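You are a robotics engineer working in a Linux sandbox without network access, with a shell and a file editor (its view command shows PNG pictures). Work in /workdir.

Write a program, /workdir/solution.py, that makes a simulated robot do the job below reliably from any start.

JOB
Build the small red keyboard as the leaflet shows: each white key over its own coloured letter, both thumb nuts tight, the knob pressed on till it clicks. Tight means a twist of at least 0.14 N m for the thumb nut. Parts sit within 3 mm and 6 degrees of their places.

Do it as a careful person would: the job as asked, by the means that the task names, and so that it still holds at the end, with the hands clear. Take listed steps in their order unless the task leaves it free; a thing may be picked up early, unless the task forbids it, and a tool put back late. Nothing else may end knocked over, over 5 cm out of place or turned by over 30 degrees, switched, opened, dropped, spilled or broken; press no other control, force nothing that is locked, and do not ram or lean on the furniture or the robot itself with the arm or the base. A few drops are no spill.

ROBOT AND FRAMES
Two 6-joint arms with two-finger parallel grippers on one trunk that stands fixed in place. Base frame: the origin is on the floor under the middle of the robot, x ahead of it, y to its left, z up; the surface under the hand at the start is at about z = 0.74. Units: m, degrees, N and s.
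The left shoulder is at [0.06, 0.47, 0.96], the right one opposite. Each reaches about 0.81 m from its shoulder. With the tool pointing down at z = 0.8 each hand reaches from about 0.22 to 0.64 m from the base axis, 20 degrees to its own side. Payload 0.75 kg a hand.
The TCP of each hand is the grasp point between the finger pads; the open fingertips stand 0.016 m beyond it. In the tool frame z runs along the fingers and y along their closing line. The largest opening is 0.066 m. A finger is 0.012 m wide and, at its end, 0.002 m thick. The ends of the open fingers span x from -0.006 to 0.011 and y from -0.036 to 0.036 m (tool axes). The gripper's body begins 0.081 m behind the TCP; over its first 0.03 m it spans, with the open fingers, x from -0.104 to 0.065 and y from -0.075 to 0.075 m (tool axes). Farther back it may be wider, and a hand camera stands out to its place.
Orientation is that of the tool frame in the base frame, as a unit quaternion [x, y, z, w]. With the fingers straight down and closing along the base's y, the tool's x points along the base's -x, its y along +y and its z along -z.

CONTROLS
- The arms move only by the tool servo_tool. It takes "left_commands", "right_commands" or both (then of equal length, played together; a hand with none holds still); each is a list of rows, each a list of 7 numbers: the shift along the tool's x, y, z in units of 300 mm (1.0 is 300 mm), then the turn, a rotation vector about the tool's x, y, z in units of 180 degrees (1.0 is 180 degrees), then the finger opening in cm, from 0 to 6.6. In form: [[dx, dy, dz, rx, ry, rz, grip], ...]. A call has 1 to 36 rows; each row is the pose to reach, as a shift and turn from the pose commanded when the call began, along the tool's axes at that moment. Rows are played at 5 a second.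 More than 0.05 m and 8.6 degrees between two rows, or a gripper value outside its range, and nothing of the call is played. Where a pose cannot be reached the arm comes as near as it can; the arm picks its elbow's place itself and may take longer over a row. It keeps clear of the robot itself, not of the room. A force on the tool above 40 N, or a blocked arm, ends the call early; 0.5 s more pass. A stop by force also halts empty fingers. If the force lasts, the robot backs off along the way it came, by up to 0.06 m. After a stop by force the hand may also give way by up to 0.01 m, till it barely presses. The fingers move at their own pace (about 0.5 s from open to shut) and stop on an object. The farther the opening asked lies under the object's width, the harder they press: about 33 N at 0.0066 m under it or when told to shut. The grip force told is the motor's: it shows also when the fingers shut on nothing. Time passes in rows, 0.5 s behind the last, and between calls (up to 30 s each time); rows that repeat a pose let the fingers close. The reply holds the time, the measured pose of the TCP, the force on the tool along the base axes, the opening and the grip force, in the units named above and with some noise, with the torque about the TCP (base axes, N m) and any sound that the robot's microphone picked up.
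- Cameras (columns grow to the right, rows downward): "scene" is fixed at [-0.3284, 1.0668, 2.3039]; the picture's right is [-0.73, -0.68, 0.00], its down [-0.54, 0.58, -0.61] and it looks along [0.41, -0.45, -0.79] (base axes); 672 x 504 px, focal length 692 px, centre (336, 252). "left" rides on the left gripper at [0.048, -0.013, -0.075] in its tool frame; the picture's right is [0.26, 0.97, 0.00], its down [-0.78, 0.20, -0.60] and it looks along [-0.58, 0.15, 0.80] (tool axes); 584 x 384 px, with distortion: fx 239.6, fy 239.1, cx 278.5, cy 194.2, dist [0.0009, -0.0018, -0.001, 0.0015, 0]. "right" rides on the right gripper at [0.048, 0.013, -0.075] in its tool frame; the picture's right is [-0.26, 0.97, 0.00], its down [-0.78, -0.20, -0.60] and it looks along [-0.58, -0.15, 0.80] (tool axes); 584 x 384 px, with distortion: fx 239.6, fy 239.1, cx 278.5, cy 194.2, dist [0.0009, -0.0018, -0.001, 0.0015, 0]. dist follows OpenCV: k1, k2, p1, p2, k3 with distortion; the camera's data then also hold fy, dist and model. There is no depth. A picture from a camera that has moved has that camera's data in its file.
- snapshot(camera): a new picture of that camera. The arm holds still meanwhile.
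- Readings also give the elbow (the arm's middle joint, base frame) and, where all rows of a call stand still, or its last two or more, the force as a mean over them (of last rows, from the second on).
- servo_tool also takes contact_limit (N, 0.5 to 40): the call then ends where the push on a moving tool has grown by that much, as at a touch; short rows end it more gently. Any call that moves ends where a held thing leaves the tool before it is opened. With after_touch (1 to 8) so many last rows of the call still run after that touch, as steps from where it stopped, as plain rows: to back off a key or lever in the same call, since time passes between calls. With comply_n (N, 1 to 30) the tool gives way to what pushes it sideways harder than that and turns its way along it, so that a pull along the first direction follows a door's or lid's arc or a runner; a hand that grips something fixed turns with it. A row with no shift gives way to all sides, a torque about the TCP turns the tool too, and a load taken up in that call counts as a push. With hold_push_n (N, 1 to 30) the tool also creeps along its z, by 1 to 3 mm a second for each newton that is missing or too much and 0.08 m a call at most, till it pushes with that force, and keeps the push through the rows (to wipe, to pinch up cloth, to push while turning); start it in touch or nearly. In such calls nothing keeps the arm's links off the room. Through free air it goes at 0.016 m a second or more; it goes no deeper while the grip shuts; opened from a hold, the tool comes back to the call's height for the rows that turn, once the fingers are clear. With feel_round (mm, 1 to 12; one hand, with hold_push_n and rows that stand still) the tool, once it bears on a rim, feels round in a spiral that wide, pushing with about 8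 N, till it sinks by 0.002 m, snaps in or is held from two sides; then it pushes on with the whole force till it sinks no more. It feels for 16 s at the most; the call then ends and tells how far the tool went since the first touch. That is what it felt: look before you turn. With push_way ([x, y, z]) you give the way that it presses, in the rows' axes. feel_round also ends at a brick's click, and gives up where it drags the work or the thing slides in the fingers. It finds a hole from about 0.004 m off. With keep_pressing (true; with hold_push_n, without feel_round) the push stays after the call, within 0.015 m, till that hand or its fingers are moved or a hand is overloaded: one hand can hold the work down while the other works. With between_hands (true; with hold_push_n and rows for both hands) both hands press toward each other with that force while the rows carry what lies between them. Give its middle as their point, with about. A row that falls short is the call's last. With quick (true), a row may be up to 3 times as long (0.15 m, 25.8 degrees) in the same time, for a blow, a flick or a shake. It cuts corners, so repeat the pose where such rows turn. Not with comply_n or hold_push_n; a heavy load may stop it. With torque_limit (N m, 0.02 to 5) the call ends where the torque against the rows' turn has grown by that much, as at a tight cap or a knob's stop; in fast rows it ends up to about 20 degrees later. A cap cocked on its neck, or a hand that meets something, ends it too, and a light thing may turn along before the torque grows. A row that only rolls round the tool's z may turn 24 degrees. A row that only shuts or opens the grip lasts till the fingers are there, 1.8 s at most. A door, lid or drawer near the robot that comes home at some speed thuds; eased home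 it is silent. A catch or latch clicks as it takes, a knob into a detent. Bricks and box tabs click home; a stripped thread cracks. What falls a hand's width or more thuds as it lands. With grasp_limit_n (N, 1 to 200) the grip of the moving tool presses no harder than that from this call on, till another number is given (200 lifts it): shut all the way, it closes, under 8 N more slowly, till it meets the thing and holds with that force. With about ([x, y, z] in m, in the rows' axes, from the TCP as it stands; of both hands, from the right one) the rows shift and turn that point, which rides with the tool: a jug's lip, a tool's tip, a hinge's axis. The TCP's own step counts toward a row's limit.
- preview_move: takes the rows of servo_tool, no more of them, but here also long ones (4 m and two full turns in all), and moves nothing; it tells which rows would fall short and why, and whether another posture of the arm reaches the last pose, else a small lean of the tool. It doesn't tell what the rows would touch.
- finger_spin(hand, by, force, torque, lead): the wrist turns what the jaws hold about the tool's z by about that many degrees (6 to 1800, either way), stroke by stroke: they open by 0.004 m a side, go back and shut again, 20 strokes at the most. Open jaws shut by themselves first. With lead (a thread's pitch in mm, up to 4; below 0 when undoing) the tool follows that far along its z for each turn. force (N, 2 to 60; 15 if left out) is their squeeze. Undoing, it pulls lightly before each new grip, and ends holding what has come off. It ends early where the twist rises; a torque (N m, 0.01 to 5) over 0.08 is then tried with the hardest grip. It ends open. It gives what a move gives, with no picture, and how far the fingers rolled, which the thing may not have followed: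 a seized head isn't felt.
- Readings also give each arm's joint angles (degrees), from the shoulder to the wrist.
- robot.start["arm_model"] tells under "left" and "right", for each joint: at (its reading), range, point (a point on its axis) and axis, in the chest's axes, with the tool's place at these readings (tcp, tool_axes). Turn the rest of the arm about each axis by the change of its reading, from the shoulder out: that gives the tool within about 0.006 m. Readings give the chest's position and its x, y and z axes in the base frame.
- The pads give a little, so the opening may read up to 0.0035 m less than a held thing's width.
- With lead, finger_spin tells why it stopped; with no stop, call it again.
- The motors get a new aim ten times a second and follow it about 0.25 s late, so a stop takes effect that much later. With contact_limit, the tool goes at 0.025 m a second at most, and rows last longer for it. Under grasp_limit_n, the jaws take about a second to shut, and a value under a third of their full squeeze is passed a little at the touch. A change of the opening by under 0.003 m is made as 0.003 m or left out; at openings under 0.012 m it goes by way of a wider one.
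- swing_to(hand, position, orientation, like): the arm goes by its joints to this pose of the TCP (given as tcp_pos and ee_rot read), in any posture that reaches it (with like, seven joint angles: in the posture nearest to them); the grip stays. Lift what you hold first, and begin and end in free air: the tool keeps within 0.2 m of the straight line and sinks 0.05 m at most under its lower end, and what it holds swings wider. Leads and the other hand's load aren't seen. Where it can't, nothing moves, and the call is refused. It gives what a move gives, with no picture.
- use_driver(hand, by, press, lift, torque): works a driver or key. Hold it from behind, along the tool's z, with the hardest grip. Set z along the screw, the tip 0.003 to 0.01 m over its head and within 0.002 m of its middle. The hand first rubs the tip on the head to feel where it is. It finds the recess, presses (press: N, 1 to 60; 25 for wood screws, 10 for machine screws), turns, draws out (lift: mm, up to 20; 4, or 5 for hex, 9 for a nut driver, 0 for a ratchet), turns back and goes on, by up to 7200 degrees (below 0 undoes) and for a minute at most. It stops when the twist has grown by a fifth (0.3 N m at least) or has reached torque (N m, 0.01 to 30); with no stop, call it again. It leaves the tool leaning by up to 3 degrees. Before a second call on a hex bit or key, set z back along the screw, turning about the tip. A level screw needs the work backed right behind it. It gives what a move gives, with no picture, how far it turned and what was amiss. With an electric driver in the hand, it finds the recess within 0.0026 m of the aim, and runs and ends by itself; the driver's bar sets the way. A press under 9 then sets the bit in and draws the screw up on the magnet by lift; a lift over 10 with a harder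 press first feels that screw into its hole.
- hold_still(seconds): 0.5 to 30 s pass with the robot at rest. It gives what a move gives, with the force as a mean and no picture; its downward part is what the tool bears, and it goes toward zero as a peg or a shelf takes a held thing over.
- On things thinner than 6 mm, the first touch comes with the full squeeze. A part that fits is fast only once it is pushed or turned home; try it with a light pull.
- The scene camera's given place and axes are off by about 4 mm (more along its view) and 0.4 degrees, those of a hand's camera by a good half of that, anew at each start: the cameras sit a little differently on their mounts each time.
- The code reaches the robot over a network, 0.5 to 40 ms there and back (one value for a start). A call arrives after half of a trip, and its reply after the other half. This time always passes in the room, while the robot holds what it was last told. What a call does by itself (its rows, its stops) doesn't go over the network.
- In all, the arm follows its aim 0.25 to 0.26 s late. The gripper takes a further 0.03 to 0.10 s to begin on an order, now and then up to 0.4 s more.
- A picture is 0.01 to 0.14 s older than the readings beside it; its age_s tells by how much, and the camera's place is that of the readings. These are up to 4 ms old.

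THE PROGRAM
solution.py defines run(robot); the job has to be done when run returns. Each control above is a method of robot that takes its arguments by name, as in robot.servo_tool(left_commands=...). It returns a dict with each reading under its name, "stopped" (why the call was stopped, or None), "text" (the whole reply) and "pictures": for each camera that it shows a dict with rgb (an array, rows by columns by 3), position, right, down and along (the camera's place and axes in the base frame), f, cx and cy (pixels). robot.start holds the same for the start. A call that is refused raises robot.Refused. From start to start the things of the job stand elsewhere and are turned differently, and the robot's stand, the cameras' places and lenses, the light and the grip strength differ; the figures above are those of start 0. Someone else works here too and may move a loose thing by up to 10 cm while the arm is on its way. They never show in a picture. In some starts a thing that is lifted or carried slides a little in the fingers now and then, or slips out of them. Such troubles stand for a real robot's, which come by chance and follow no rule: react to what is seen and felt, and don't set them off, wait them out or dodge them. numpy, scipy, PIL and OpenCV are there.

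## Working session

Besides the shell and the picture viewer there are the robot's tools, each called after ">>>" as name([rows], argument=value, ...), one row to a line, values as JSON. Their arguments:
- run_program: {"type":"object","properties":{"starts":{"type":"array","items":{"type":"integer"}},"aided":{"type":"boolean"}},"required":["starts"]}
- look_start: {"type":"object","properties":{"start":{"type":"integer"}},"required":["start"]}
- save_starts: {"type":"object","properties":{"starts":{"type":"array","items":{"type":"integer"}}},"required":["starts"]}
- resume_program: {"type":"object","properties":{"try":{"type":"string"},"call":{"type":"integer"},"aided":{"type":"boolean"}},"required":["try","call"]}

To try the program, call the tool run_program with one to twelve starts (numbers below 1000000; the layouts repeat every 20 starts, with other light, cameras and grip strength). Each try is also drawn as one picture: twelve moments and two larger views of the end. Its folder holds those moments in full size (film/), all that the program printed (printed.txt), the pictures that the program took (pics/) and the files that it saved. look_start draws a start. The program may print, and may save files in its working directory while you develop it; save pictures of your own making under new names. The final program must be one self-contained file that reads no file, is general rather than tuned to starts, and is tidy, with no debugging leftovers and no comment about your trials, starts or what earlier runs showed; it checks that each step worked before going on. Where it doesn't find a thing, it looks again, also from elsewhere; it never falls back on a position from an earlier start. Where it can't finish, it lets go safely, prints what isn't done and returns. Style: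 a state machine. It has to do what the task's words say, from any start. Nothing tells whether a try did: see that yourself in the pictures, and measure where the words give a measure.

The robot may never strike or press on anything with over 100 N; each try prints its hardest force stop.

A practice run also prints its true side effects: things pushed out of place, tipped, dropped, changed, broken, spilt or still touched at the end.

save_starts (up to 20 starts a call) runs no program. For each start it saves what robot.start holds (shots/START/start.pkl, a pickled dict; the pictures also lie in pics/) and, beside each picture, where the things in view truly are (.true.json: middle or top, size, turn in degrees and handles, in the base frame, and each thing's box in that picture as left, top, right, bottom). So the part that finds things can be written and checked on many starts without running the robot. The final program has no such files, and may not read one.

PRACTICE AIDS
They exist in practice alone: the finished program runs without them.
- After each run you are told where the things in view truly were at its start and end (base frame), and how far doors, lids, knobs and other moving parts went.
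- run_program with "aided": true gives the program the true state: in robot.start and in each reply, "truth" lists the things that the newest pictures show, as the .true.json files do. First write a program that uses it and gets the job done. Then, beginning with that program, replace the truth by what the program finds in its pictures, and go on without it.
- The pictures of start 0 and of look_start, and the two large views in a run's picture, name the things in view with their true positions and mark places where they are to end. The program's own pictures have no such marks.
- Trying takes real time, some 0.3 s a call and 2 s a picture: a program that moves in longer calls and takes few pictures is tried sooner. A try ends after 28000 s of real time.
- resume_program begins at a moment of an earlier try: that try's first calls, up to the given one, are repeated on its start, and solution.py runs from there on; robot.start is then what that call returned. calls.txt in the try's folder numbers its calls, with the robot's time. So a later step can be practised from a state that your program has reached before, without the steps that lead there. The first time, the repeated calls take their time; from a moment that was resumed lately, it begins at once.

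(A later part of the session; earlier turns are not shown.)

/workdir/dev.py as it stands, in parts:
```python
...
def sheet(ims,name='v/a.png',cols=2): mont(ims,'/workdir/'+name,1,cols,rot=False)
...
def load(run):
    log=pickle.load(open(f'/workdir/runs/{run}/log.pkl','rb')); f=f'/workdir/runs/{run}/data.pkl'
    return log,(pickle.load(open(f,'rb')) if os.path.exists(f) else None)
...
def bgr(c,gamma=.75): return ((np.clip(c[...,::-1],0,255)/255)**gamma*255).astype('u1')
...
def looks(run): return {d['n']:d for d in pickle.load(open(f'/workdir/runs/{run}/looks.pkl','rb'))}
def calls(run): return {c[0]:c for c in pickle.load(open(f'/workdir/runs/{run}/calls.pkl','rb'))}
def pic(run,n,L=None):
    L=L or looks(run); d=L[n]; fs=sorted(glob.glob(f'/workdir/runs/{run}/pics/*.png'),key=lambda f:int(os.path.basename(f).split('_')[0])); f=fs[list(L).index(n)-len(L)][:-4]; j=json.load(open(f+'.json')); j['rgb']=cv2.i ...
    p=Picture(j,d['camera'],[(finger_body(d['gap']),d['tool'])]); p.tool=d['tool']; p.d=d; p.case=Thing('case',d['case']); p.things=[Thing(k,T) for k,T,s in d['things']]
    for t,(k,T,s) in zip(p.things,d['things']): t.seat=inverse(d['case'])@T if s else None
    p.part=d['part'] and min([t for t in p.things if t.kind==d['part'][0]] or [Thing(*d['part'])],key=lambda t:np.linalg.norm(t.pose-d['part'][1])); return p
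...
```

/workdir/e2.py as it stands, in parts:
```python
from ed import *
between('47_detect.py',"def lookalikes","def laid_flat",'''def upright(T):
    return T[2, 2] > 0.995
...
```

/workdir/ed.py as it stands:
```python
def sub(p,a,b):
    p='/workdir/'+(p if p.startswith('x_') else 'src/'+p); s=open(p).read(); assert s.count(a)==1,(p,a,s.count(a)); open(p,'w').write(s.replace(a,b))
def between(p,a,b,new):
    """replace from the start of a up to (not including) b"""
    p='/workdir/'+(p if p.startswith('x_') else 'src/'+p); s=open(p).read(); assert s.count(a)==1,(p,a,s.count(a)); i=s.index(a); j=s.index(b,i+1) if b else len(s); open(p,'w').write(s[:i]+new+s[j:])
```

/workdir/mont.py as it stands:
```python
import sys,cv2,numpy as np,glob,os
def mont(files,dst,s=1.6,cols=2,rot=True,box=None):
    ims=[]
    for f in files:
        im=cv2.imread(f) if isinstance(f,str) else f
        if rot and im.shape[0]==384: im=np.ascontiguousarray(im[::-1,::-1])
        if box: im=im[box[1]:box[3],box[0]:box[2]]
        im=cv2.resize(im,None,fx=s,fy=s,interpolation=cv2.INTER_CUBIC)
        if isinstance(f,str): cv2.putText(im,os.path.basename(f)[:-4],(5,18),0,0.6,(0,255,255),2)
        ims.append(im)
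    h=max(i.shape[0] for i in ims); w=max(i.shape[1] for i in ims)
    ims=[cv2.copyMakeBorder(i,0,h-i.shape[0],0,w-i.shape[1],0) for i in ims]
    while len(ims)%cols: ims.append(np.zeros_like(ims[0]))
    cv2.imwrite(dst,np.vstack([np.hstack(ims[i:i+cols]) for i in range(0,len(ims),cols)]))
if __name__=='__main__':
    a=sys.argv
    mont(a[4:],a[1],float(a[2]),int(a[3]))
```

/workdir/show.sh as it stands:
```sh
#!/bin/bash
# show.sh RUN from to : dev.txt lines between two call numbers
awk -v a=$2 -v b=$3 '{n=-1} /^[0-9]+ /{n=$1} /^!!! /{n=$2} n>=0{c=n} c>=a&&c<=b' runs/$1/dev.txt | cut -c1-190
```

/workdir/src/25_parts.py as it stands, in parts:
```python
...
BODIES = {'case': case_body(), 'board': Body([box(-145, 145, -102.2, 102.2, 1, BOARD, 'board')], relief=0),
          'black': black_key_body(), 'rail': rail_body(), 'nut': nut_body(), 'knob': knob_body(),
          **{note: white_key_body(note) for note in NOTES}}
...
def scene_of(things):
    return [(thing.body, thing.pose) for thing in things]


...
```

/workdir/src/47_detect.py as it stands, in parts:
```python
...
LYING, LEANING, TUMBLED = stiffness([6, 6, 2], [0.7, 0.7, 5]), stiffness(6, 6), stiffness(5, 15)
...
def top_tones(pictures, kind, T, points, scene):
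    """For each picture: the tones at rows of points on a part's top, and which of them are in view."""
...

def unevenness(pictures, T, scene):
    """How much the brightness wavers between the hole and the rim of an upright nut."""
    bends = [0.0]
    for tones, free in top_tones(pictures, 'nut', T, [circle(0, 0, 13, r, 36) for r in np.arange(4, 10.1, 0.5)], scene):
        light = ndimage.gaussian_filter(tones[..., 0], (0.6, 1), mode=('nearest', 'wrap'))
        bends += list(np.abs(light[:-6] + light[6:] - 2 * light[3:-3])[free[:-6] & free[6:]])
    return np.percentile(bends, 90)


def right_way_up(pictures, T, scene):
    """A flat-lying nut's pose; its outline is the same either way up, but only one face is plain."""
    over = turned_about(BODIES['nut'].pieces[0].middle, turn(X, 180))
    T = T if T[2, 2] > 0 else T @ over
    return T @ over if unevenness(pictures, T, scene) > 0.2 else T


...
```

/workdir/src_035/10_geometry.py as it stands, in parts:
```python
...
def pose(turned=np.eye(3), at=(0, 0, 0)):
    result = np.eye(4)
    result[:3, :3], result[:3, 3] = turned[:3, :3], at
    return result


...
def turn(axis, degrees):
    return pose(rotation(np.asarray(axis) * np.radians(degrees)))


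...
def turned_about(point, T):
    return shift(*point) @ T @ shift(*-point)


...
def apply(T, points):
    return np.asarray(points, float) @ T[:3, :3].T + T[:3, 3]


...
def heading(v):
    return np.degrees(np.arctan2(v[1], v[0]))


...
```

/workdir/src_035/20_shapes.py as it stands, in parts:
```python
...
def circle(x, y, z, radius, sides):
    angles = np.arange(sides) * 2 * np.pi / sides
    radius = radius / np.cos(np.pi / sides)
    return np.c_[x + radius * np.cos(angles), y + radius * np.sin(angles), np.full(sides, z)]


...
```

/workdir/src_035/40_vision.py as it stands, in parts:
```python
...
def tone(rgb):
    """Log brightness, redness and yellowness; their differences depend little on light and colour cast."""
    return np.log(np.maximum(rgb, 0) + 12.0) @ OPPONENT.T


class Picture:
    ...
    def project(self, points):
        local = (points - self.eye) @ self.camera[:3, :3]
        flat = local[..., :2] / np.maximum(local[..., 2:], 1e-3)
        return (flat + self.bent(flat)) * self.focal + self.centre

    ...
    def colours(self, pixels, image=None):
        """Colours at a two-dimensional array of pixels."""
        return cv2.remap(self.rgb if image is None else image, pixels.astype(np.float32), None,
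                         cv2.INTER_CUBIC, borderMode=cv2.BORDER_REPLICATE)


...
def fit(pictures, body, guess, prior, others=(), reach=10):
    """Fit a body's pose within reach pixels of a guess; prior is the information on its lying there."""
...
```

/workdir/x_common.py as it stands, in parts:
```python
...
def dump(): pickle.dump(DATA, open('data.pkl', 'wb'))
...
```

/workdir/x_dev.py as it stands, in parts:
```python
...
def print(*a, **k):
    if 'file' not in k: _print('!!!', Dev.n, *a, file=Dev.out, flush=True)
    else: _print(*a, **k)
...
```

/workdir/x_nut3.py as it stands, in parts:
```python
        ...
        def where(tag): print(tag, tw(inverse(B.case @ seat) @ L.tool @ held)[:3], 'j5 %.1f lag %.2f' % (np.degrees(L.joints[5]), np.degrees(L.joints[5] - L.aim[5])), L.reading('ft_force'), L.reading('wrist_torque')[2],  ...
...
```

```bash
cd /workdir; export OMP_NUM_THREADS=1 OPENBLAS_NUM_THREADS=1; cat > t_h.py <<'EOF'
from dev import *
ims=[]
for run,ns in (('035_start32',(929,937,941,947,951,955,962,966)),('035_start31',None),('035_start25',None)):
    L=looks(run); C=calls(run)
    if ns is None:
        a,b={'035_start31':(1050,1110),'035_start25':(1290,1330)}[run]
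        ns=[n for n in L if a<=n<=b][:8]
    for n in ns:
        p=pic(run,n,L)
        tr=[t for t in C[n][4].get('truth',[]) if 'nut' in t['name']]
        nuts=[t for t in p.things if t.kind=='nut' and t.seat is None]
        part=p.part if p.part is not None and p.part.kind=='nut' else (nuts[0] if nuts else None)
        if part is None: continue
        sc=scene_of([t for t in p.things if t is not part]+[p.case])
        f=fit([p],part.body,part.pose,LYING,sc,16)
        over = turned_about(BODIES['nut'].pieces[0].middle, turn(X, 180))
        T=f.pose if f.pose[2,2]>0 else f.pose@over
        u=unevenness([p],T,sc)
        print(run,n,L[n]['state'],L[n]['side'],'u %.3f'%u,'score %.2f'%f.score,T[:3,3],[(np.round(np.array(t['centre'])*1000,1),t.get('tilt')) for t in tr])
        px=p.project(apply(T,np.array([[0,0,8.]])))[0]
        x,y=int(px[0]),int(px[1]); r=45
        im=bgr(np.pad(p.rgb,((r,r),(r,r),(0,0)))[y:y+2*r,x:x+2*r]); im=cv2.resize(im,None,fx=3,fy=3,interpolation=cv2.INTER_CUBIC)
        cv2.putText(im,'%s %d u%.2f'%(run[-2:],n,u),(5,20),0,0.6,(0,255,255),2); ims.append(im)
sheet(ims,cols=6)
EOF
python t_h.py
```

```text
035_start32 929 search right u 0.082 score 0.85 [386.99 -96.97 748.07] [(array([269.,  -7., 746.]), 180)]
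035_start32 937 inspect left u 0.144 score 0.76 [268.77  -7.03 738.63] [(array([269.,  -7., 746.]), 180)]
035_start32 941 pick left u 0.258 score 0.75 [268.22  -6.49 738.74] [(array([269.,  -7., 746.]), 180)]
035_start32 947 inspect right u 0.252 score 0.85 [268.26  -6.54 739.22] [(array([269.,  -7., 746.]), 180)]
035_start32 951 inspect right u 0.176 score 0.85 [268.82  -6.   739.38] [(array([269.,  -7., 746.]), 180)]
035_start32 955 pick right u 0.160 score 0.84 [269.24  -6.35 740.11] [(array([269.,  -7., 746.]), 180)]
035_start32 962 inspect left u 0.158 score 0.78 [269.19  -7.12 738.74] [(array([269.,  -7., 746.]), 180)]
035_start32 966 pick left u 0.275 score 0.76 [268.42  -6.83 738.92] [(array([269.,  -7., 746.]), 180)]
035_start31 1052 inspect right u 0.275 score 0.82 [374.96  15.35 744.4 ] [(array([458., 377., 797.]), 0)]
035_start31 1057 inspect right u 0.300 score 0.65 [374.88  15.14 743.22] [(array([458., 377., 797.]), 0)]
035_start31 1063 pick left u 0.205 score 0.79 [377.65  14.73 745.07] [(array([458., 377., 797.]), 0)]
035_start31 1068 inspect left u 0.312 score 0.77 [375.93  14.02 746.29] [(array([458., 377., 797.]), 0)]
035_start31 1072 inspect left u 0.213 score 0.78 [377.74  14.49 746.17] [(array([458., 377., 797.]), 0)]
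035_start31 1078 pick left u 0.192 score 0.83 [375.89  13.12 743.55] [(array([458., 377., 797.]), 0)]
035_start31 1083 inspect left u 0.304 score 0.82 [376.32  12.86 743.76] [(array([458., 377., 797.]), 0)]
035_start31 1086 inspect left u 0.242 score 0.84 [376.4   12.59 744.52] [(array([458., 377., 797.]), 0)]
035_start25 1291 search right u 0.000 score 0.00 [464.07 254.62 788.75] [(array([466., 248., 797.]), 0)]Traceback (most recent call last):
  File "/workdir/t_h.py", line 22, in <module>
    im=bgr(np.pad(p.rgb,((r,r),(r,r),(0,0)))[y:y+2*r,x:x+2*r]); im=cv2.resize(im,None,fx=3,fy=3,interpolation=cv2.INTER_CUBIC)
                                                                   ~~~~~~~~~~^^^^^^^^^^^^^^^^^^^^^^^^^^^^^^^^^^^^^^^^^^^^^^^^^
cv2.error: OpenCV(4.12.0) /io/opencv/modules/imgproc/src/resize.cpp:4208: error: (-215:Assertion failed) !ssize.empty() in function 'resize'
```

```bash
cd /workdir; cat src/25_parts.py; ./show.sh 035_start31 1029 1095 | head -60
```

```text
# ---------------------------------------------------------------------------
# The kit. In the case's frame x runs along the key row, y to the rear and z up
# from the table. A part's frame has the same axes when the part is in place.
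# ---------------------------------------------------------------------------

TABLE, TABLE_DEPTH, BOARD = 740.0, 330.0, 6.0
BED, DECK = 15.5, 35.7
PIN_ROW, STUD_SPAN, SHAFT = 36.5, 108.0, (50.0, 75.5)
NOTES = ('C', 'D', 'E', 'F', 'G', 'A', 'B', "C'")
WHITE_PLACES = dict(zip(NOTES, (np.arange(8) - 3.5) * 23.5))
BLACK_PLACES = (-73.1, -44.4, -2.6, 23.5, 49.6)
HEAD = 11.1
TAILS = {'C': (-HEAD, 1.8), 'D': (-7.1, 7.1), 'E': (-1.8, HEAD), 'F': (-HEAD, 1.8),
         'G': (-7.1, 4.45), 'A': (-4.45, 7.1), 'B': (-1.8, HEAD), "C'": (-HEAD, HEAD)}


def case_body():
    pieces = [box(-119.5, 119.5, -97.2, 97.2, 0, 15.1, 'lacquer', edges=None),
              box(-95.2, 95.2, -89.5, 49.5, 14, BED, 'felt', edges=None),
              box(-95.25, 95.25, -97.2, -89.5, 14, 21, 'lacquer'),
              box(-95.25, 95.25, 49.5, 97.1, 14, DECK, 'lacquer'),
              box(-119.15, -95.25, -97.2, 96.3, 15.1, DECK, 'walnut'),
              box(95.25, 119.15, -97.2, 96.3, 15.1, DECK, 'walnut'),
              cone(*SHAFT, 39, 48.2, 2.9, 2.9, 'steel', 12),
              Piece(circle(0, 0, DECK, 5.45, 6), circle(0, 0, 39, 5.45, 6), 'steel').moved(shift(*SHAFT) @ turn(Z, 30))]
    pieces += [cone(x, PIN_ROW, DECK, 57.5, 2.4, 2.4, 'steel', 12) for x in (-STUD_SPAN, STUD_SPAN)]
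    pieces += [spot(x, -73.6, BED, 8.6, note) for note, x in WHITE_PLACES.items()]
    pieces += [spot(-84.1 + 5.02 * i, 61.35 + 5.02 * j, 35.9, 1.2, 'hole', 6) for i in range(10) for j in range(6)]
    return Body(pieces, relief=28)


def white_key_body(note):
    left, right = TAILS[note]
    return Body([box(-HEAD, HEAD, -67.5, -19.5, 0, 20, 'ivory'), box(left, right, -19.5, 67.5, 0, 20, 'ivory'),
                 spot(0, -53.5, 20, 8.5, note), square_spot((left + right) / 2, 56.5, 20, 1.9, 'hole')])


def black_key_body():
    return Body([box(-5.7, 5.7, -42.6, 42.2, 0, 20, 'ebony'), square_spot(0, 31.5, 20, 1.9, 'hole'),
                 Piece(rectangle(-5.7, 5.7, -42.6, 18.6, 20), rectangle(-5.15, 5.15, -37, 18.6, 31.1), 'ebony')], relief=3)


def rail_body():
    return Body([box(-10.8, 10.8, -118.9, 118.9, 0, 14, 'walnut')]
                + [spot(0, y, 14, 2.95, 'hole', 12) for y in (-STUD_SPAN, STUD_SPAN)])


def nut_body():
    return Body([cone(0, 0, 3.1, 13, 11.4, 11.4, 'brass'), cone(0, 0, 0, 3.1, 6.7, 6.7, 'brass', 12),
                 spot(0, 0, 13, 2.45, 'hole', 12), spot(0, 0, 0, 2.8, 'hole', 12).moved(turn(X, 180))], relief=4)


def knob_body():
    return Body([cone(0, 0, 2.6, 19.8, 10.2, 9.3, 'ivory'), cone(0, 0, 0, 1.6, 12, 13, 'ivory')], relief=7)


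BODIES = {'case': case_body(), 'board': Body([box(-145, 145, -102.2, 102.2, 1, BOARD, 'board')], relief=0),
          'black': black_key_body(), 'rail': rail_body(), 'nut': nut_body(), 'knob': knob_body(),
          **{note: white_key_body(note) for note in NOTES}}

ROUND = ('nut', 'knob')


class Thing:
    """Something on the table, and where it is believed to be; a built-in part has a seat in the case."""

    def __init__(self, kind, T):
        self.kind, self.pose, self.seat = kind, T, None

    @property
    def body(self):
        return BODIES[self.kind]

    @property
    def middle(self):
        return apply(self.pose, self.body.centre)

    @property
    def top(self):
        return apply(self.pose, self.body.corners)[:, 2].max()

    @property
    def bottom(self):
        return apply(self.pose, self.body.corners)[:, 2].min()

    def overlaps(self, other):
        return any(a.body.depth_inside(apply(inverse(a.pose) @ b.pose, b.body.core)).max() > 0
                   for a, b in ((self, other), (other, self)))


def scene_of(things):
    return [(thing.body, thing.pose) for thing in things]


def levelled(T):
    return shift(*T[:2, 3], TABLE) @ turn(Z, heading(T[:3, 0]))


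!!! 1029 pick: the part has slipped from the fingers
1029 RECOVER
1031 SEARCH
    forgot []
    [1043] seen nut 0.80/35 [376.6  13.2 752.7] [ -1.3   0.7  -2.4   2.9  -3.2 179.5]
    [1046] seen nut 0.80/73 [376.6  13.2 752.7] [ -0.1   0.3   0.6  -0.9  -1.3 179.3]
    examined nut 0.80 [376.5  13.1 752. ] tilt 179
    closer 17 [('nut', [376, 13, 752], 178)] missing []
1046 CHOOSE right thumb nut
    plan nut [376.5  13.1 752. ] tilt 179 right cost 14.8 tips [0. 0. 8.] pitch 150 open 36 rest [376.1  20.2 759.2] tilt 105
1046 INSPECT
    [1052] seen nut 0.82/37 [376.5  13.1 752. ] [ 2.3  2.6 -3.9  1.6 -2.9  0.5]
    [1057] seen nut 0.76/73 [376.5  13.1 752. ] [  1.9   1.4  -1.8  -4.3  -8.8 -44.1]
    examined nut 0.76 [375.3  15.2 754. ] tilt 171
    plan nut [375.3  15.2 754. ] tilt 171 left cost 14.8 tips [0. 0. 8.] pitch 150 open 36 rest [366.1  13.9 759.2] tilt 105
1057 PICK
    [1063] hover 0.79/38 [  2.2   0.2  15.8 179.7   0.    0.1]
!!! 1063 pick: the part lies the other way up
1063 RECOVER
1064 CHOOSE right thumb nut
    plan nut [377.   13.9 751.1] tilt 9 left cost 0.6 tips [0. 0. 4.] pitch 0 open 30 
1064 INSPECT
    [1068] seen nut 0.79/37 [377.   13.9 751.1] [  -0.6   -0.5   16.8   71.5 -164.4   11.1]
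    [1072] seen nut 0.79/74 [377.   13.9 751.1] [   0.     0.3   14.2   70.6 -161.4   14.8]
    examined nut 0.79 [376.4  13.1 752.3] tilt 179
    plan nut [376.4  13.1 752.3] tilt 179 left cost 14.7 tips [0. 0. 8.] pitch 150 open 36 rest [366.1  12.8 759.2] tilt 105
1072 PICK
    [1078] hover 0.83/38 [  0.2  -0.1  15.6 180.    0.    0.2]
!!! 1078 pick: the part lies the other way up
1078 RECOVER
1079 CHOOSE right thumb nut
    plan nut [376.1  13.1 749.6] tilt 1 left cost 0.1 tips [0. 0. 4.] pitch 0 open 36 
1079 INSPECT
    [1083] seen nut 0.80/31 [376.1  13.1 749.6] [ -0.3   0.3  17.6 178.7  -0.1  -0.7]
    [1086] seen nut 0.82/65 [376.1  13.1 749.6] [ -0.5   0.   17.  178.8  -0.2  -0.6]
    examined nut 0.82 [376.5  12.8 753.6] tilt 180
    plan nut [376.5  12.8 753.6] tilt 180 left cost 14.6 tips [0. 0. 8.] pitch 150 open 36 rest [366.1  12.7 759.2] tilt 105
1086 PICK
    [1092] hover 0.84/38 [  0.9   0.   15.9 180.    0.    0. ]
!!! 1092 pick: the part lies the other way up
1092 RECOVER
1093 CHOOSE right thumb nut
    plan nut [376.1  13.5 750.6] tilt 0 left cost 0.0 tips [0. 0. 4.] pitch 0 open 36 
1093 INSPECT
    [1098] seen nut 0.77/36 [376.1  13.5 750.6] [ -0.2   0.5  16.8 180.    0.3  -0.3]
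    [1102] seen nut 0.78/74 [376.1  13.5 750.6] [  -0.4   -0.2   15.  -179.8   -0.     0.1]
    examined nut 0.78 [376.5  13.3 752.7] tilt 180
    plan nut [376.5  13.3 752.7] tilt 180 left cost 14.6 tips [0. 0. 8.] pitch 150 open 36 rest [366.1  12.9 759.2] tilt 105
```

```bash
cd /workdir; export OMP_NUM_THREADS=1 OPENBLAS_NUM_THREADS=1; ls runs | awk -F_ '{print $1}' | uniq -c | tail -8; cat > t_h.py <<'EOF'
from dev import *
out=[]
runs=sorted(os.path.basename(r) for r in glob.glob('runs/03[345]_*'))
over = turned_about(BODIES['nut'].pieces[0].middle, turn(X, 180))
for run in runs:
    try: L=looks(run); C=calls(run)
    except Exception as e: print(run,e); continue
    for n in L:
        d=L[n]
        if d['state'] not in ('inspect','pick') or not d['part'] or d['part'][0]!='nut': continue
        p=pic(run,n,L); part=p.part
        tr=[t for t in C[n][4].get('truth',[]) if 'nut' in t['name'] and np.linalg.norm(np.array(t['centre'])*1000-part.middle)<15]
        sc=scene_of([t for t in p.things if t is not part]+[p.case])
        if abs(part.pose[2,2])<0.9: continue
        f=fit([p],part.body,part.pose,LYING,sc,16)
        if f.score<0.5: continue
        T=f.pose if f.pose[2,2]>0 else f.pose@over
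        u=unevenness([p],T,sc)
        px=p.project(apply(T,np.array([[0,0,8.]])))[0]
        x,y=int(px[0]),int(px[1]); r=40
        if not (0<x<584 and 0<y<384): continue
        crop=np.pad(p.rgb,((r,r),(r,r),(0,0)))[y:y+2*r,x:x+2*r]
        g=np.stack(np.meshgrid(np.arange(-14,14.1,.25),np.arange(-14,14.1,.25)),-1)
        e=p.eye-T[:3,3]; F=pose(turn(Z,heading(e)),apply(T,(0,0,13)))
        top=p.colours(p.project(apply(F,np.dstack([g,0*g[...,0]]))))
        out.append(dict(run=run,n=n,state=d['state'],side=d['side'],u=u,tilt=tr[0].get('tilt') if tr else None,crop=crop,top=top,T=T,believed=part.pose[2,2],eye=e))
pickle.dump(out,open('nuts.pkl','wb'))
import itertools
for run,g in itertools.groupby(out,key=lambda o:o['run']):
    print(run,' '.join('%d:%.2f%s'%(o['n'],o['u'],{None:'?',0:'',180:'V'}.get(o['tilt'],'(%s)'%o['tilt'])) for o in g))
EOF
time python t_h.py
```

```text
      1 028
     12 029
      8 030
      8 031
     12 032
     12 033
     12 034
     12 035
033_start180 706:0.06 711:0.03 736:0.06 740:0.03 906:0.05? 910:0.04?
033_start181 686:0.10 690:0.08 786:0.10? 791:0.09?
033_start182 711:0.06 715:0.05 815:0.05? 819:0.04? 841:0.06? 845:0.05?
033_start184 676:0.09 680:0.12 781:0.05? 785:0.06? 805:0.11? 810:0.09?
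033_start186 644:0.11? 648:0.11? 748:0.09 752:0.09
033_start187 671:0.10 675:0.09 769:0.06? 773:0.05? 792:0.11? 796:0.08?
033_start188 754:0.04 757:0.02 762:0.04 857:0.10? 862:0.06? 889:0.03? 893:0.03?
033_start189 702:0.05? 706:0.04 806:0.06 810:0.05
033_start190 719:0.05 723:0.03 819:0.05? 823:0.03?
033_start192 705:0.33(43) 708:0.36(43) 733:0.10 737:0.10 837:0.03? 841:0.04? 860:0.10? 864:0.09?
033_start193 703:0.05? 707:0.05? 813:0.06 817:0.04
033_start197 675:0.05? 680:0.02? 706:0.06? 710:0.07? 807:0.04 811:0.03 834:0.06 838:0.06
034_start161 1036:0.06 1040:0.05 1142:0.08? 1146:0.08? 1175:0.23? 1179:0.27?
034_start164 972:0.05 976:0.06 1005:0.23V 1009:0.36V 1029:0.28V 1033:0.33V 1062:0.04 1065:0.05 1070:0.06 1174:0.08? 1178:0.06? 1201:0.05 1205:0.04 1235:0.29V 1240:0.26V
034_start183 927:0.04 931:0.05 1029:0.05? 1033:0.04? 1059:0.04? 1063:0.03? 1082:0.05? 1086:0.04?
034_start191 913:0.08 917:0.08 1014:0.09? 1018:0.07?
034_start194 917:0.09 921:0.08 1023:0.04? 1044:0.04? 1048:0.02? 1077:0.07? 1082:0.06?
034_start195 797:0.06 801:0.05 822:0.08 827:0.08 879:0.09 883:0.07 992:0.08? 998:0.05? 1018:0.07? 1023:0.08? 1051:0.09? 1055:0.09?
035_start20 1015:0.10? 1019:0.13? 1044:0.18? 1048:0.09? 1168:0.11 1174:0.10 1195:0.11 1199:0.09
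035_start22 1052:0.09 1056:0.09 1163:0.04? 1167:0.03? 1187:0.12? 1191:0.08? 1218:0.34? 1221:0.17? 1228:0.28? 1284:0.22? 1288:0.06?
035_start24 972:0.05 976:0.05 1008:0.05 1012:0.03 1128:0.05? 1132:0.05? 1152:0.06? 1157:0.04?
035_start25 1126:0.07 1130:0.08 1151:0.05 1156:0.06 1264:0.09? 1268:0.07? 1298:0.27? 1302:0.29? 1306:0.18? 1311:0.29? 1315:0.21? 1319:0.22? 1385:0.30? 1388:0.20? 1392:0.23? 1455:0.32? 1458:0.04? 1463:0.06?
035_start26 914:0.05? 918:0.06? 943:0.07? 947:0.06? 1043:0.06 1047:0.05 1072:0.06 1076:0.06 1104:0.23V 1107:0.17V 1112:0.36V 1116:0.24V 1119:0.17V 1126:0.28V 1187:0.05
035_start28 1068:0.07 1071:0.06 1076:0.11 1104:0.10 1108:0.11 1208:0.10? 1213:0.07? 1237:0.09 1242:0.10
035_start29 1054:0.06 1058:0.05
035_start31 871:0.04 875:0.04 971:0.04? 975:0.03? 1009:0.31? 1014:0.34? 1021:0.28? 1052:0.27? 1057:0.30? 1063:0.20? 1068:0.31? 1072:0.21? 1078:0.19? 1083:0.30? 1086:0.24? 1092:0.18? 1098:0.29? 1102:0.23? 1108:0.19? 1114:0.27? 1118:0.31? 1124:0.20? 1130:0.42? 1134:0.21? 1140:0.18? 1146:0.27? 1150:0.24? 1156:0.13? 1162:0.33? 1166:0.34? 1172:0.18? 1178:0.32? 1182:0.23? 1188:0.19? 1194:0.34? 1198:0.23? 1204:0.19? 1210:0.31? 1214:0.22? 1220:0.17? 1226:0.25? 1230:0.34? 1236:0.19?
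035_start32 897:0.30(43) 900:0.22(43) 937:0.14V 941:0.26V 947:0.25V 951:0.18V 955:0.16V 962:0.16V 966:0.28V 972:0.25V 976:0.17V 984:0.25V 988:0.19V 994:0.19V 999:0.17V 1003:0.23V 1009:0.36V 1013:0.18V 1021:0.24V 1025:0.15V 1030:0.30V 1036:0.20V 1041:0.30V 1047:0.27V 1051:0.17V 1059:0.29V 1063:0.18V 1069:0.19V 1074:0.19V 1078:0.19V
035_start36 853:0.09 857:0.10 881:0.12 885:0.08 909:0.12 913:0.11 1010:0.10? 1014:0.09?
035_start38 1312:0.05 1316:0.06 1342:0.07 1346:0.05 1366:0.04 1370:0.03 1475:0.06? 1479:0.05? 1508:0.05? 1513:0.07? 1542:0.21? 1546:0.20? 1551:0.35? 1611:0.06? 1615:0.03?
035_start39 1073:0.04 1077:0.03 1180:0.05? 1184:0.04?
real	0m17.561s
user	0m15.985s
sys	0m1.267s
```

```bash
cd /workdir; export OMP_NUM_THREADS=1 OPENBLAS_NUM_THREADS=1; cat > t_i.py <<'EOF'
from dev import *
O=pickle.load(open('nuts.pkl','rb'))
S=sorted([o for o in O if 0.108<o['u']<0.2],key=lambda o:o['u'])[:48]
ims=[]
for o in S:
    im=cv2.resize(bgr(o['top']),None,fx=1.4,fy=1.4,interpolation=cv2.INTER_CUBIC)
    cv2.putText(im,'%s %d %.2f'%(o['run'][9:],o['n'],o['u']),(2,12),0,0.45,(0,255,255),1); ims.append(im)
sheet(ims,cols=8)
EOF
python t_i.py
```

```text
(no output)
```

View /workdir/v/a.png

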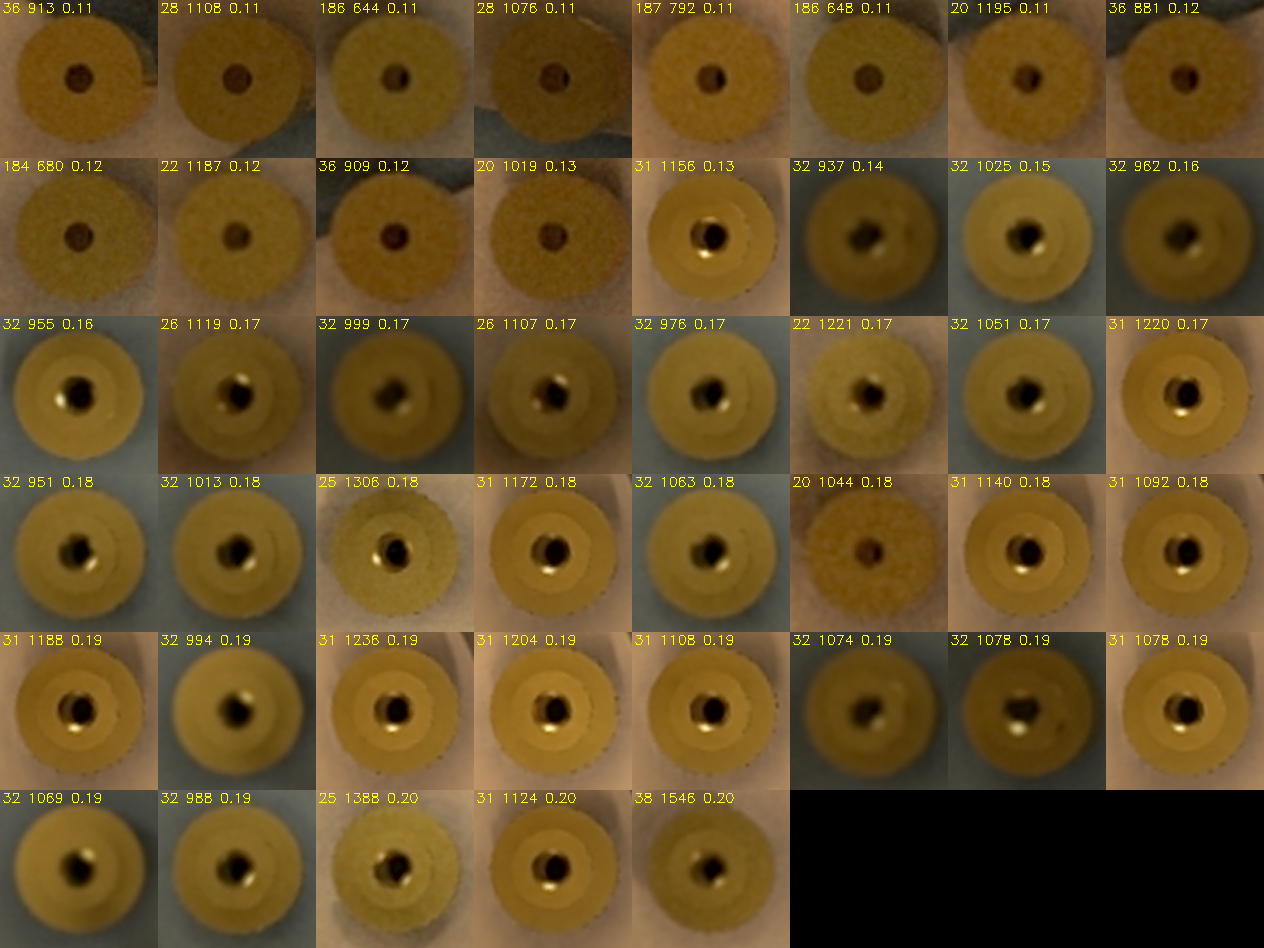

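```bash
cd /workdir; export OMP_NUM_THREADS=1 OPENBLAS_NUM_THREADS=1; grep -n "def tone" -A8 src/*.py; cat > t_i.py <<'EOF'
from dev import *
O=pickle.load(open('nuts.pkl','rb'))
import matplotlib
g=np.stack(np.meshgrid(np.arange(-14,14.1,.25),np.arange(-14,14.1,.25)),-1); r=np.linalg.norm(g,axis=2)
rows=[]
for o in O:
    if o['tilt']==43: continue
    down=o['u']>0.131 and not (o['run']=='035_start20') or (o['run']=='035_start31' and o['n']==1156)
    t=tone(o['top'].astype('f4'))[...,0]; s=ndimage.gaussian_filter(t,2.0)
    face=np.median(t[(r>5)&(r<10)])
    lin=ndimage.gaussian_filter(o['top'].astype('f4').mean(-1),2.0); lf=np.median(lin[(r>5)&(r<10)])
    rows.append((down,o['u'],face-s[r<4].min(),s[r<6].max()-face,lin[r<4].min()/lf,lin[r<6].max()/lf,o['run'][4:],o['n']))
for k in (1,2,3,4,5):
    for d in (0,1):
        v=np.sort([x[k] for x in rows if x[0]==d]); print(k,d,len(v),v[:6],np.median(v).round(2),v[-6:])
for x in sorted(rows,key=lambda x:x[3]):
    if 0.07<x[3]<0.2: print(x[0],np.array(x[1:6]),x[6:])
EOF
sed -i '/import matplotlib/d' t_i.py; python t_i.py
```

```text
src/40_vision.py:10:def tone(rgb):
src/40_vision.py-11-    """Log brightness, redness and yellowness; their differences depend little on light and colour cast."""
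src/40_vision.py-12-    return np.log(np.maximum(rgb, 0) + 12.0) @ OPPONENT.T
src/40_vision.py-13-
src/40_vision.py-14-
src/40_vision.py-15-class Picture:
src/40_vision.py-16-    """A picture with its camera's pose and the things that hide a part of it."""
src/40_vision.py-17-
src/40_vision.py-18-    def __init__(self, data, camera, hidden=()):
--
src/45_search.py:5:def tone_cue(*weights):
src/45_search.py-6-    return lambda rgb: tone(rgb) @ weights
src/45_search.py-7-
src/45_search.py-8-
src/45_search.py-9-# For each paint: the number that sets it off from what lies round it, and by how much at the least.
src/45_search.py-10-CUES = {'ivory': (tone_cue(1, 0, -0.8), 0.3), 'ebony': (tone_cue(-1, -1, -0.8), 0.4), 'brass': (tone_cue(0, -1, 1), 0.3),
src/45_search.py-11-        'walnut': (tone_cue(0, 1, -0.45), 0.045), 'lacquer': (tone_cue(0, 1, 0), 0.2), 'board': (tone_cue(0, 1, 1), 0.2)}
src/45_search.py-12-
src/45_search.py-13-
1 0 188 [0.02 0.02 0.02 0.03 0.03 0.03] 0.06 [0.12 0.12 0.12 0.12 0.13 0.18]
1 1 98 [0.13 0.14 0.15 0.16 0.16 0.17] 0.24 [0.34 0.35 0.36 0.36 0.36 0.42]
2 0 188 [0.57 0.57 0.58 0.6  0.62 0.62] 0.94 [1.58 1.62 1.66 1.7  1.84 1.95]
2 1 98 [0.63 0.71 0.79 0.81 0.82 0.82] 1.32 [1.66 1.67 1.68 1.68 1.69 1.97]
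3 0 188 [0.03 0.03 0.03 0.03 0.04 0.04] 0.07 [0.14 0.15 0.16 0.16 0.18 0.19]
3 1 98 [0.05 0.08 0.14 0.21 0.25 0.27] 0.63 [1.1  1.15 1.16 1.17 1.18 1.21]
4 0 188 [0.01 0.01 0.01 0.01 0.01 0.02] 0.21 [0.32 0.33 0.33 0.35 0.35 0.36]
4 1 98 [0.   0.   0.01 0.01 0.01 0.01] 0.06 [0.2  0.21 0.22 0.23 0.26 0.31]
5 0 188 [1.01 1.02 1.02 1.02 1.02 1.03] 1.06 [1.15 1.17 1.17 1.17 1.24 1.24]
5 1 98 [1.06 1.1  1.15 1.22 1.27 1.31] 1.98 [3.5  3.54 3.56 3.66 3.7  3.74]
False [0.06 0.97 0.07 0.09 1.05] ('start26', 1072)
False [0.12 1.   0.07 0.12 1.07] ('start36', 909)
False [0.05 1.03 0.07 0.22 1.07] ('start195', 801)
False [0.1  1.08 0.07 0.17 1.05] ('start187', 671)
False [0.09 0.77 0.07 0.27 1.08] ('start181', 791)
False [0.11 0.6  0.07 0.32 1.06] ('start28', 1076)
False [0.09 1.07 0.07 0.15 1.06] ('start194', 917)
False [0.05 0.76 0.08 0.29 1.06] ('start24', 976)
False [0.04 1.16 0.08 0.11 1.04] ('start31', 971)
False [0.03 1.14 0.08 0.22 1.07] ('start183', 1063)
False [0.11 0.57 0.08 0.36 1.06] ('start28', 1108)
False [0.04 0.96 0.08 0.22 1.09] ('start193', 817)
False [0.05 1.18 0.08 0.14 1.06] ('start189', 702)
False [0.06 1.34 0.08 0.13 1.04] ('start180', 706)
False [0.1  0.79 0.08 0.23 1.07] ('start36', 857)
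False [0.09 0.8  0.08 0.26 1.07] ('start36', 1014)
False [0.06 1.29 0.08 0.09 1.04] ('start187', 769)
False [0.05 0.8  0.08 0.26 1.09] ('start161', 1040)
False [0.02 1.42 0.08 0.09 1.09] ('start194', 1048)
False [0.05 1.19 0.08 0.17 1.05] ('start183', 1029)
False [0.11 0.99 0.08 0.15 1.08] ('start186', 644)
False [0.06 1.14 0.08 0.17 1.06] ('start189', 806)
False [0.08 0.71 0.08 0.28 1.06] ('start191', 913)
False [0.12 0.88 0.08 0.23 1.07] ('start22', 1187)
False [0.08 0.9  0.08 0.19 1.07] ('start161', 1142)
False [0.07 0.91 0.08 0.14 1.06] ('start26', 943)
False [0.05 1.15 0.08 0.14 1.06] ('start38', 1312)
False [0.07 1.16 0.08 0.14 1.08] ('start25', 1126)
False [0.09 0.9  0.08 0.24 1.08] ('start184', 810)
False [0.05 0.87 0.08 0.27 1.08] ('start182', 715)
False [0.06 1.08 0.08 0.21 1.08] ('start164', 1178)
True [0.32 1.11 0.08 0.12 1.1 ] ('start25', 1455)
False [0.09 1.06 0.08 0.14 1.07] ('start186', 748)
False [0.09 0.83 0.08 0.3  1.07] ('start187', 675)
False [0.08 0.76 0.09 0.28 1.06] ('start181', 690)
False [0.09 0.7  0.09 0.32 1.07] ('start22', 1056)
False [0.09 0.81 0.09 0.23 1.06] ('start191', 1014)
False [0.09 0.76 0.09 0.28 1.07] ('start186', 752)
False [0.1  0.93 0.09 0.19 1.06] ('start36', 1010)
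False [0.09 0.88 0.09 0.19 1.06] ('start195', 1051)
False [0.11 1.1  0.09 0.14 1.07] ('start187', 792)
False [0.09 1.13 0.09 0.14 1.07] ('start25', 1264)
False [0.09 1.04 0.09 0.14 1.06] ('start22', 1052)
False [0.05 1.04 0.09 0.25 1.08] ('start24', 1132)
False [0.1  0.96 0.09 0.16 1.07] ('start181', 786)
False [0.1  1.4  0.09 0.02 1.07] ('start20', 1174)
False [0.1  0.97 0.09 0.12 1.08] ('start192', 733)
False [0.1  0.86 0.09 0.22 1.1 ] ('start192', 737)
False [0.1  0.58 0.09 0.35 1.1 ] ('start28', 1242)
False [0.05 1.18 0.09 0.07 1.06] ('start164', 972)
False [0.09 0.87 0.09 0.18 1.06] ('start28', 1237)
False [0.03 1.14 0.1  0.2  1.11] ('start197', 811)
False [0.02 1.84 0.1  0.01 1.11] ('start188', 757)
False [0.12 0.94 0.1  0.14 1.07] ('start36', 881)
False [0.11 0.82 0.1  0.23 1.08] ('start36', 913)
False [0.05 0.72 0.1  0.25 1.07] ('start26', 1187)
False [0.09 0.67 0.1  0.31 1.09] ('start20', 1199)
False [0.08 0.96 0.1  0.18 1.05] ('start195', 992)
False [0.1  0.97 0.1  0.12 1.09] ('start192', 860)
False [0.09 1.12 0.1  0.14 1.07] ('start184', 676)
False [0.1  0.86 0.1  0.19 1.07] ('start181', 686)
False [0.1  0.94 0.11 0.18 1.1 ] ('start20', 1015)
False [0.18 0.96 0.11 0.18 1.09] ('start20', 1044)
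False [0.1  0.93 0.11 0.16 1.12] ('start28', 1104)
False [0.09 0.94 0.11 0.15 1.09] ('start36', 853)
False [0.12 0.78 0.12 0.27 1.11] ('start184', 680)
False [0.06 0.98 0.12 0.23 1.12] ('start22', 1288)
False [0.06 0.71 0.12 0.26 1.09] ('start164', 1070)
False [0.02 1.66 0.12 0.06 1.15] ('start197', 680)
False [0.08 0.92 0.13 0.25 1.12] ('start187', 796)
False [0.09 0.85 0.13 0.25 1.14] ('start20', 1048)
False [0.07 1.01 0.13 0.14 1.14] ('start28', 1068)
False [0.11 0.98 0.13 0.17 1.1 ] ('start20', 1195)
False [0.07 0.96 0.13 0.23 1.13] ('start25', 1268)
False [0.04 1.06 0.13 0.23 1.12] ('start183', 1033)
False [0.06 1.38 0.14 0.12 1.15] ('start188', 862)
False [0.1  1.2  0.14 0.11 1.09] ('start28', 1208)
True [0.36 1.01 0.14 0.22 1.15] ('start164', 1009)
False [0.04 1.95 0.14 0.01 1.17] ('start25', 1458)
False [0.11 1.23 0.15 0.11 1.1 ] ('start20', 1168)
False [0.08 0.85 0.16 0.26 1.17] ('start25', 1130)
False [0.05 1.46 0.16 0.01 1.17] ('start164', 1065)
False [0.07 1.62 0.18 0.01 1.24] ('start28', 1213)
False [0.06 1.7  0.19 0.01 1.24] ('start28', 1071)
```

```bash
cd /workdir; export OMP_NUM_THREADS=1 OPENBLAS_NUM_THREADS=1; cat > e1.py <<'EOF'
from ed import *
between('47_detect.py','def unevenness(','def right_way_up(','''def unevenness(pictures, T, scene):
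    """How much the top of a flat-lying nut glints round its hole, and wavers in brightness from there to its rim."""
    amounts = []
    for tones, free in top_tones(pictures, 'nut', T, [circle(0, 0, 13, r, 36) for r in np.arange(2, 10.1, 0.5)], scene):
        if free.mean() > 0.6:
            light = ndimage.gaussian_filter(tones[..., 0], (0.8, 1), mode=('nearest', 'wrap'))
            bends = np.abs(light[4:-6] + light[10:] - 2 * light[7:-3])[free[4:-6] & free[10:]]
            glint = np.where(free, light, -np.inf)[:8].max() - np.median(light[6:][free[6:]])
            amounts.append(np.percentile(np.r_[bends, 0], 90) + max(0.0, glint))
    return np.mean(amounts) if amounts else 0.0


''')
sub('47_detect.py','unevenness(pictures, T, scene) > 0.2','unevenness(pictures, T, scene) > 0.33')
EOF
cat ed.py; python e1.py; grep -n "def unevenness" -A22 src/47_detect.py; cp nuts.pkl nuts0.pkl; python t_h.py > /dev/null; python - <<'EOF'
import pickle,numpy as np
np.set_printoptions(precision=2, suppress=True, linewidth=170)
A=pickle.load(open('nuts0.pkl','rb')); B=pickle.load(open('nuts.pkl','rb'))
R=[]
for o,b in zip(A,B):
    if o['tilt']==43: continue
    down=o['u']>0.131 and not (o['run']=='035_start20') or (o['run']=='035_start31' and o['n']==1156)
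    R.append((down,b['u'],o['run'],o['n']))
for d in (0,1):
    v=sorted([x[1:] for x in R if x[0]==d]); print(d,np.median([x[0] for x in v]),[(round(float(x[0]),2),x[1][4:],x[2]) for x in (v[:10] if d else v[-10:])])
EOF
```

```text
def sub(p,a,b):
    p='/workdir/'+(p if p.startswith('x_') else 'src/'+p); s=open(p).read(); assert s.count(a)==1,(p,a,s.count(a)); open(p,'w').write(s.replace(a,b))
def between(p,a,b,new):
    """replace from the start of a up to (not including) b"""
    p='/workdir/'+(p if p.startswith('x_') else 'src/'+p); s=open(p).read(); assert s.count(a)==1,(p,a,s.count(a)); i=s.index(a); j=s.index(b,i+1) if b else len(s); open(p,'w').write(s[:i]+new+s[j:])
97:def unevenness(pictures, T, scene):
98-    """How much the top of a flat-lying nut glints round its hole, and wavers in brightness from there to its rim."""
99-    amounts = []
100-    for tones, free in top_tones(pictures, 'nut', T, [circle(0, 0, 13, r, 36) for r in np.arange(2, 10.1, 0.5)], scene):
101-        if free.mean() > 0.6:
102-            light = ndimage.gaussian_filter(tones[..., 0], (0.8, 1), mode=('nearest', 'wrap'))
103-            bends = np.abs(light[4:-6] + light[10:] - 2 * light[7:-3])[free[4:-6] & free[10:]]
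104-            glint = np.where(free, light, -np.inf)[:8].max() - np.median(light[6:][free[6:]])
105-            amounts.append(np.percentile(np.r_[bends, 0], 90) + max(0.0, glint))
106-    return np.mean(amounts) if amounts else 0.0
107-
108-
109-def right_way_up(pictures, T, scene):
110-    """A flat-lying nut's pose; its outline is the same either way up, but only one face is plain."""
111-    over = turned_about(BODIES['nut'].pieces[0].middle, turn(X, 180))
112-    T = T if T[2, 2] > 0 else T @ over
113-    return T @ over if unevenness(pictures, T, scene) > 0.33 else T
114-
115-
116-def fit_part(pictures, kind, guess, scene, prior, reach=16):
117-    """Fit a part in the best pictures; its score allows for its colours too. A dark gap differs from a black key in its ends."""
118-    body = BODIES[kind]
119-    pictures = best_views(pictures, body, guess, 3)
0 0.1264353803661844 [(0.2, 'start20', 1048), (0.21, 'start164', 1065), (0.21, 'start28', 1104), (0.22, 'start28', 1071), (0.23, 'start20', 1195), (0.23, 'start25', 1130), (0.24, 'start28', 1208), (0.25, 'start28', 1213), (0.25, 'start20', 1168), (0.26, 'start20', 1044)]
1 0.8835455386534983 [(0.28, 'start22', 1284), (0.36, 'start25', 1455), (0.42, 'start22', 1221), (0.44, 'start164', 1009), (0.48, 'start25', 1388), (0.51, 'start31', 1057), (0.54, 'start32', 937), (0.59, 'start32', 962), (0.59, 'start26', 1104), (0.59, 'start26', 1126)]
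```

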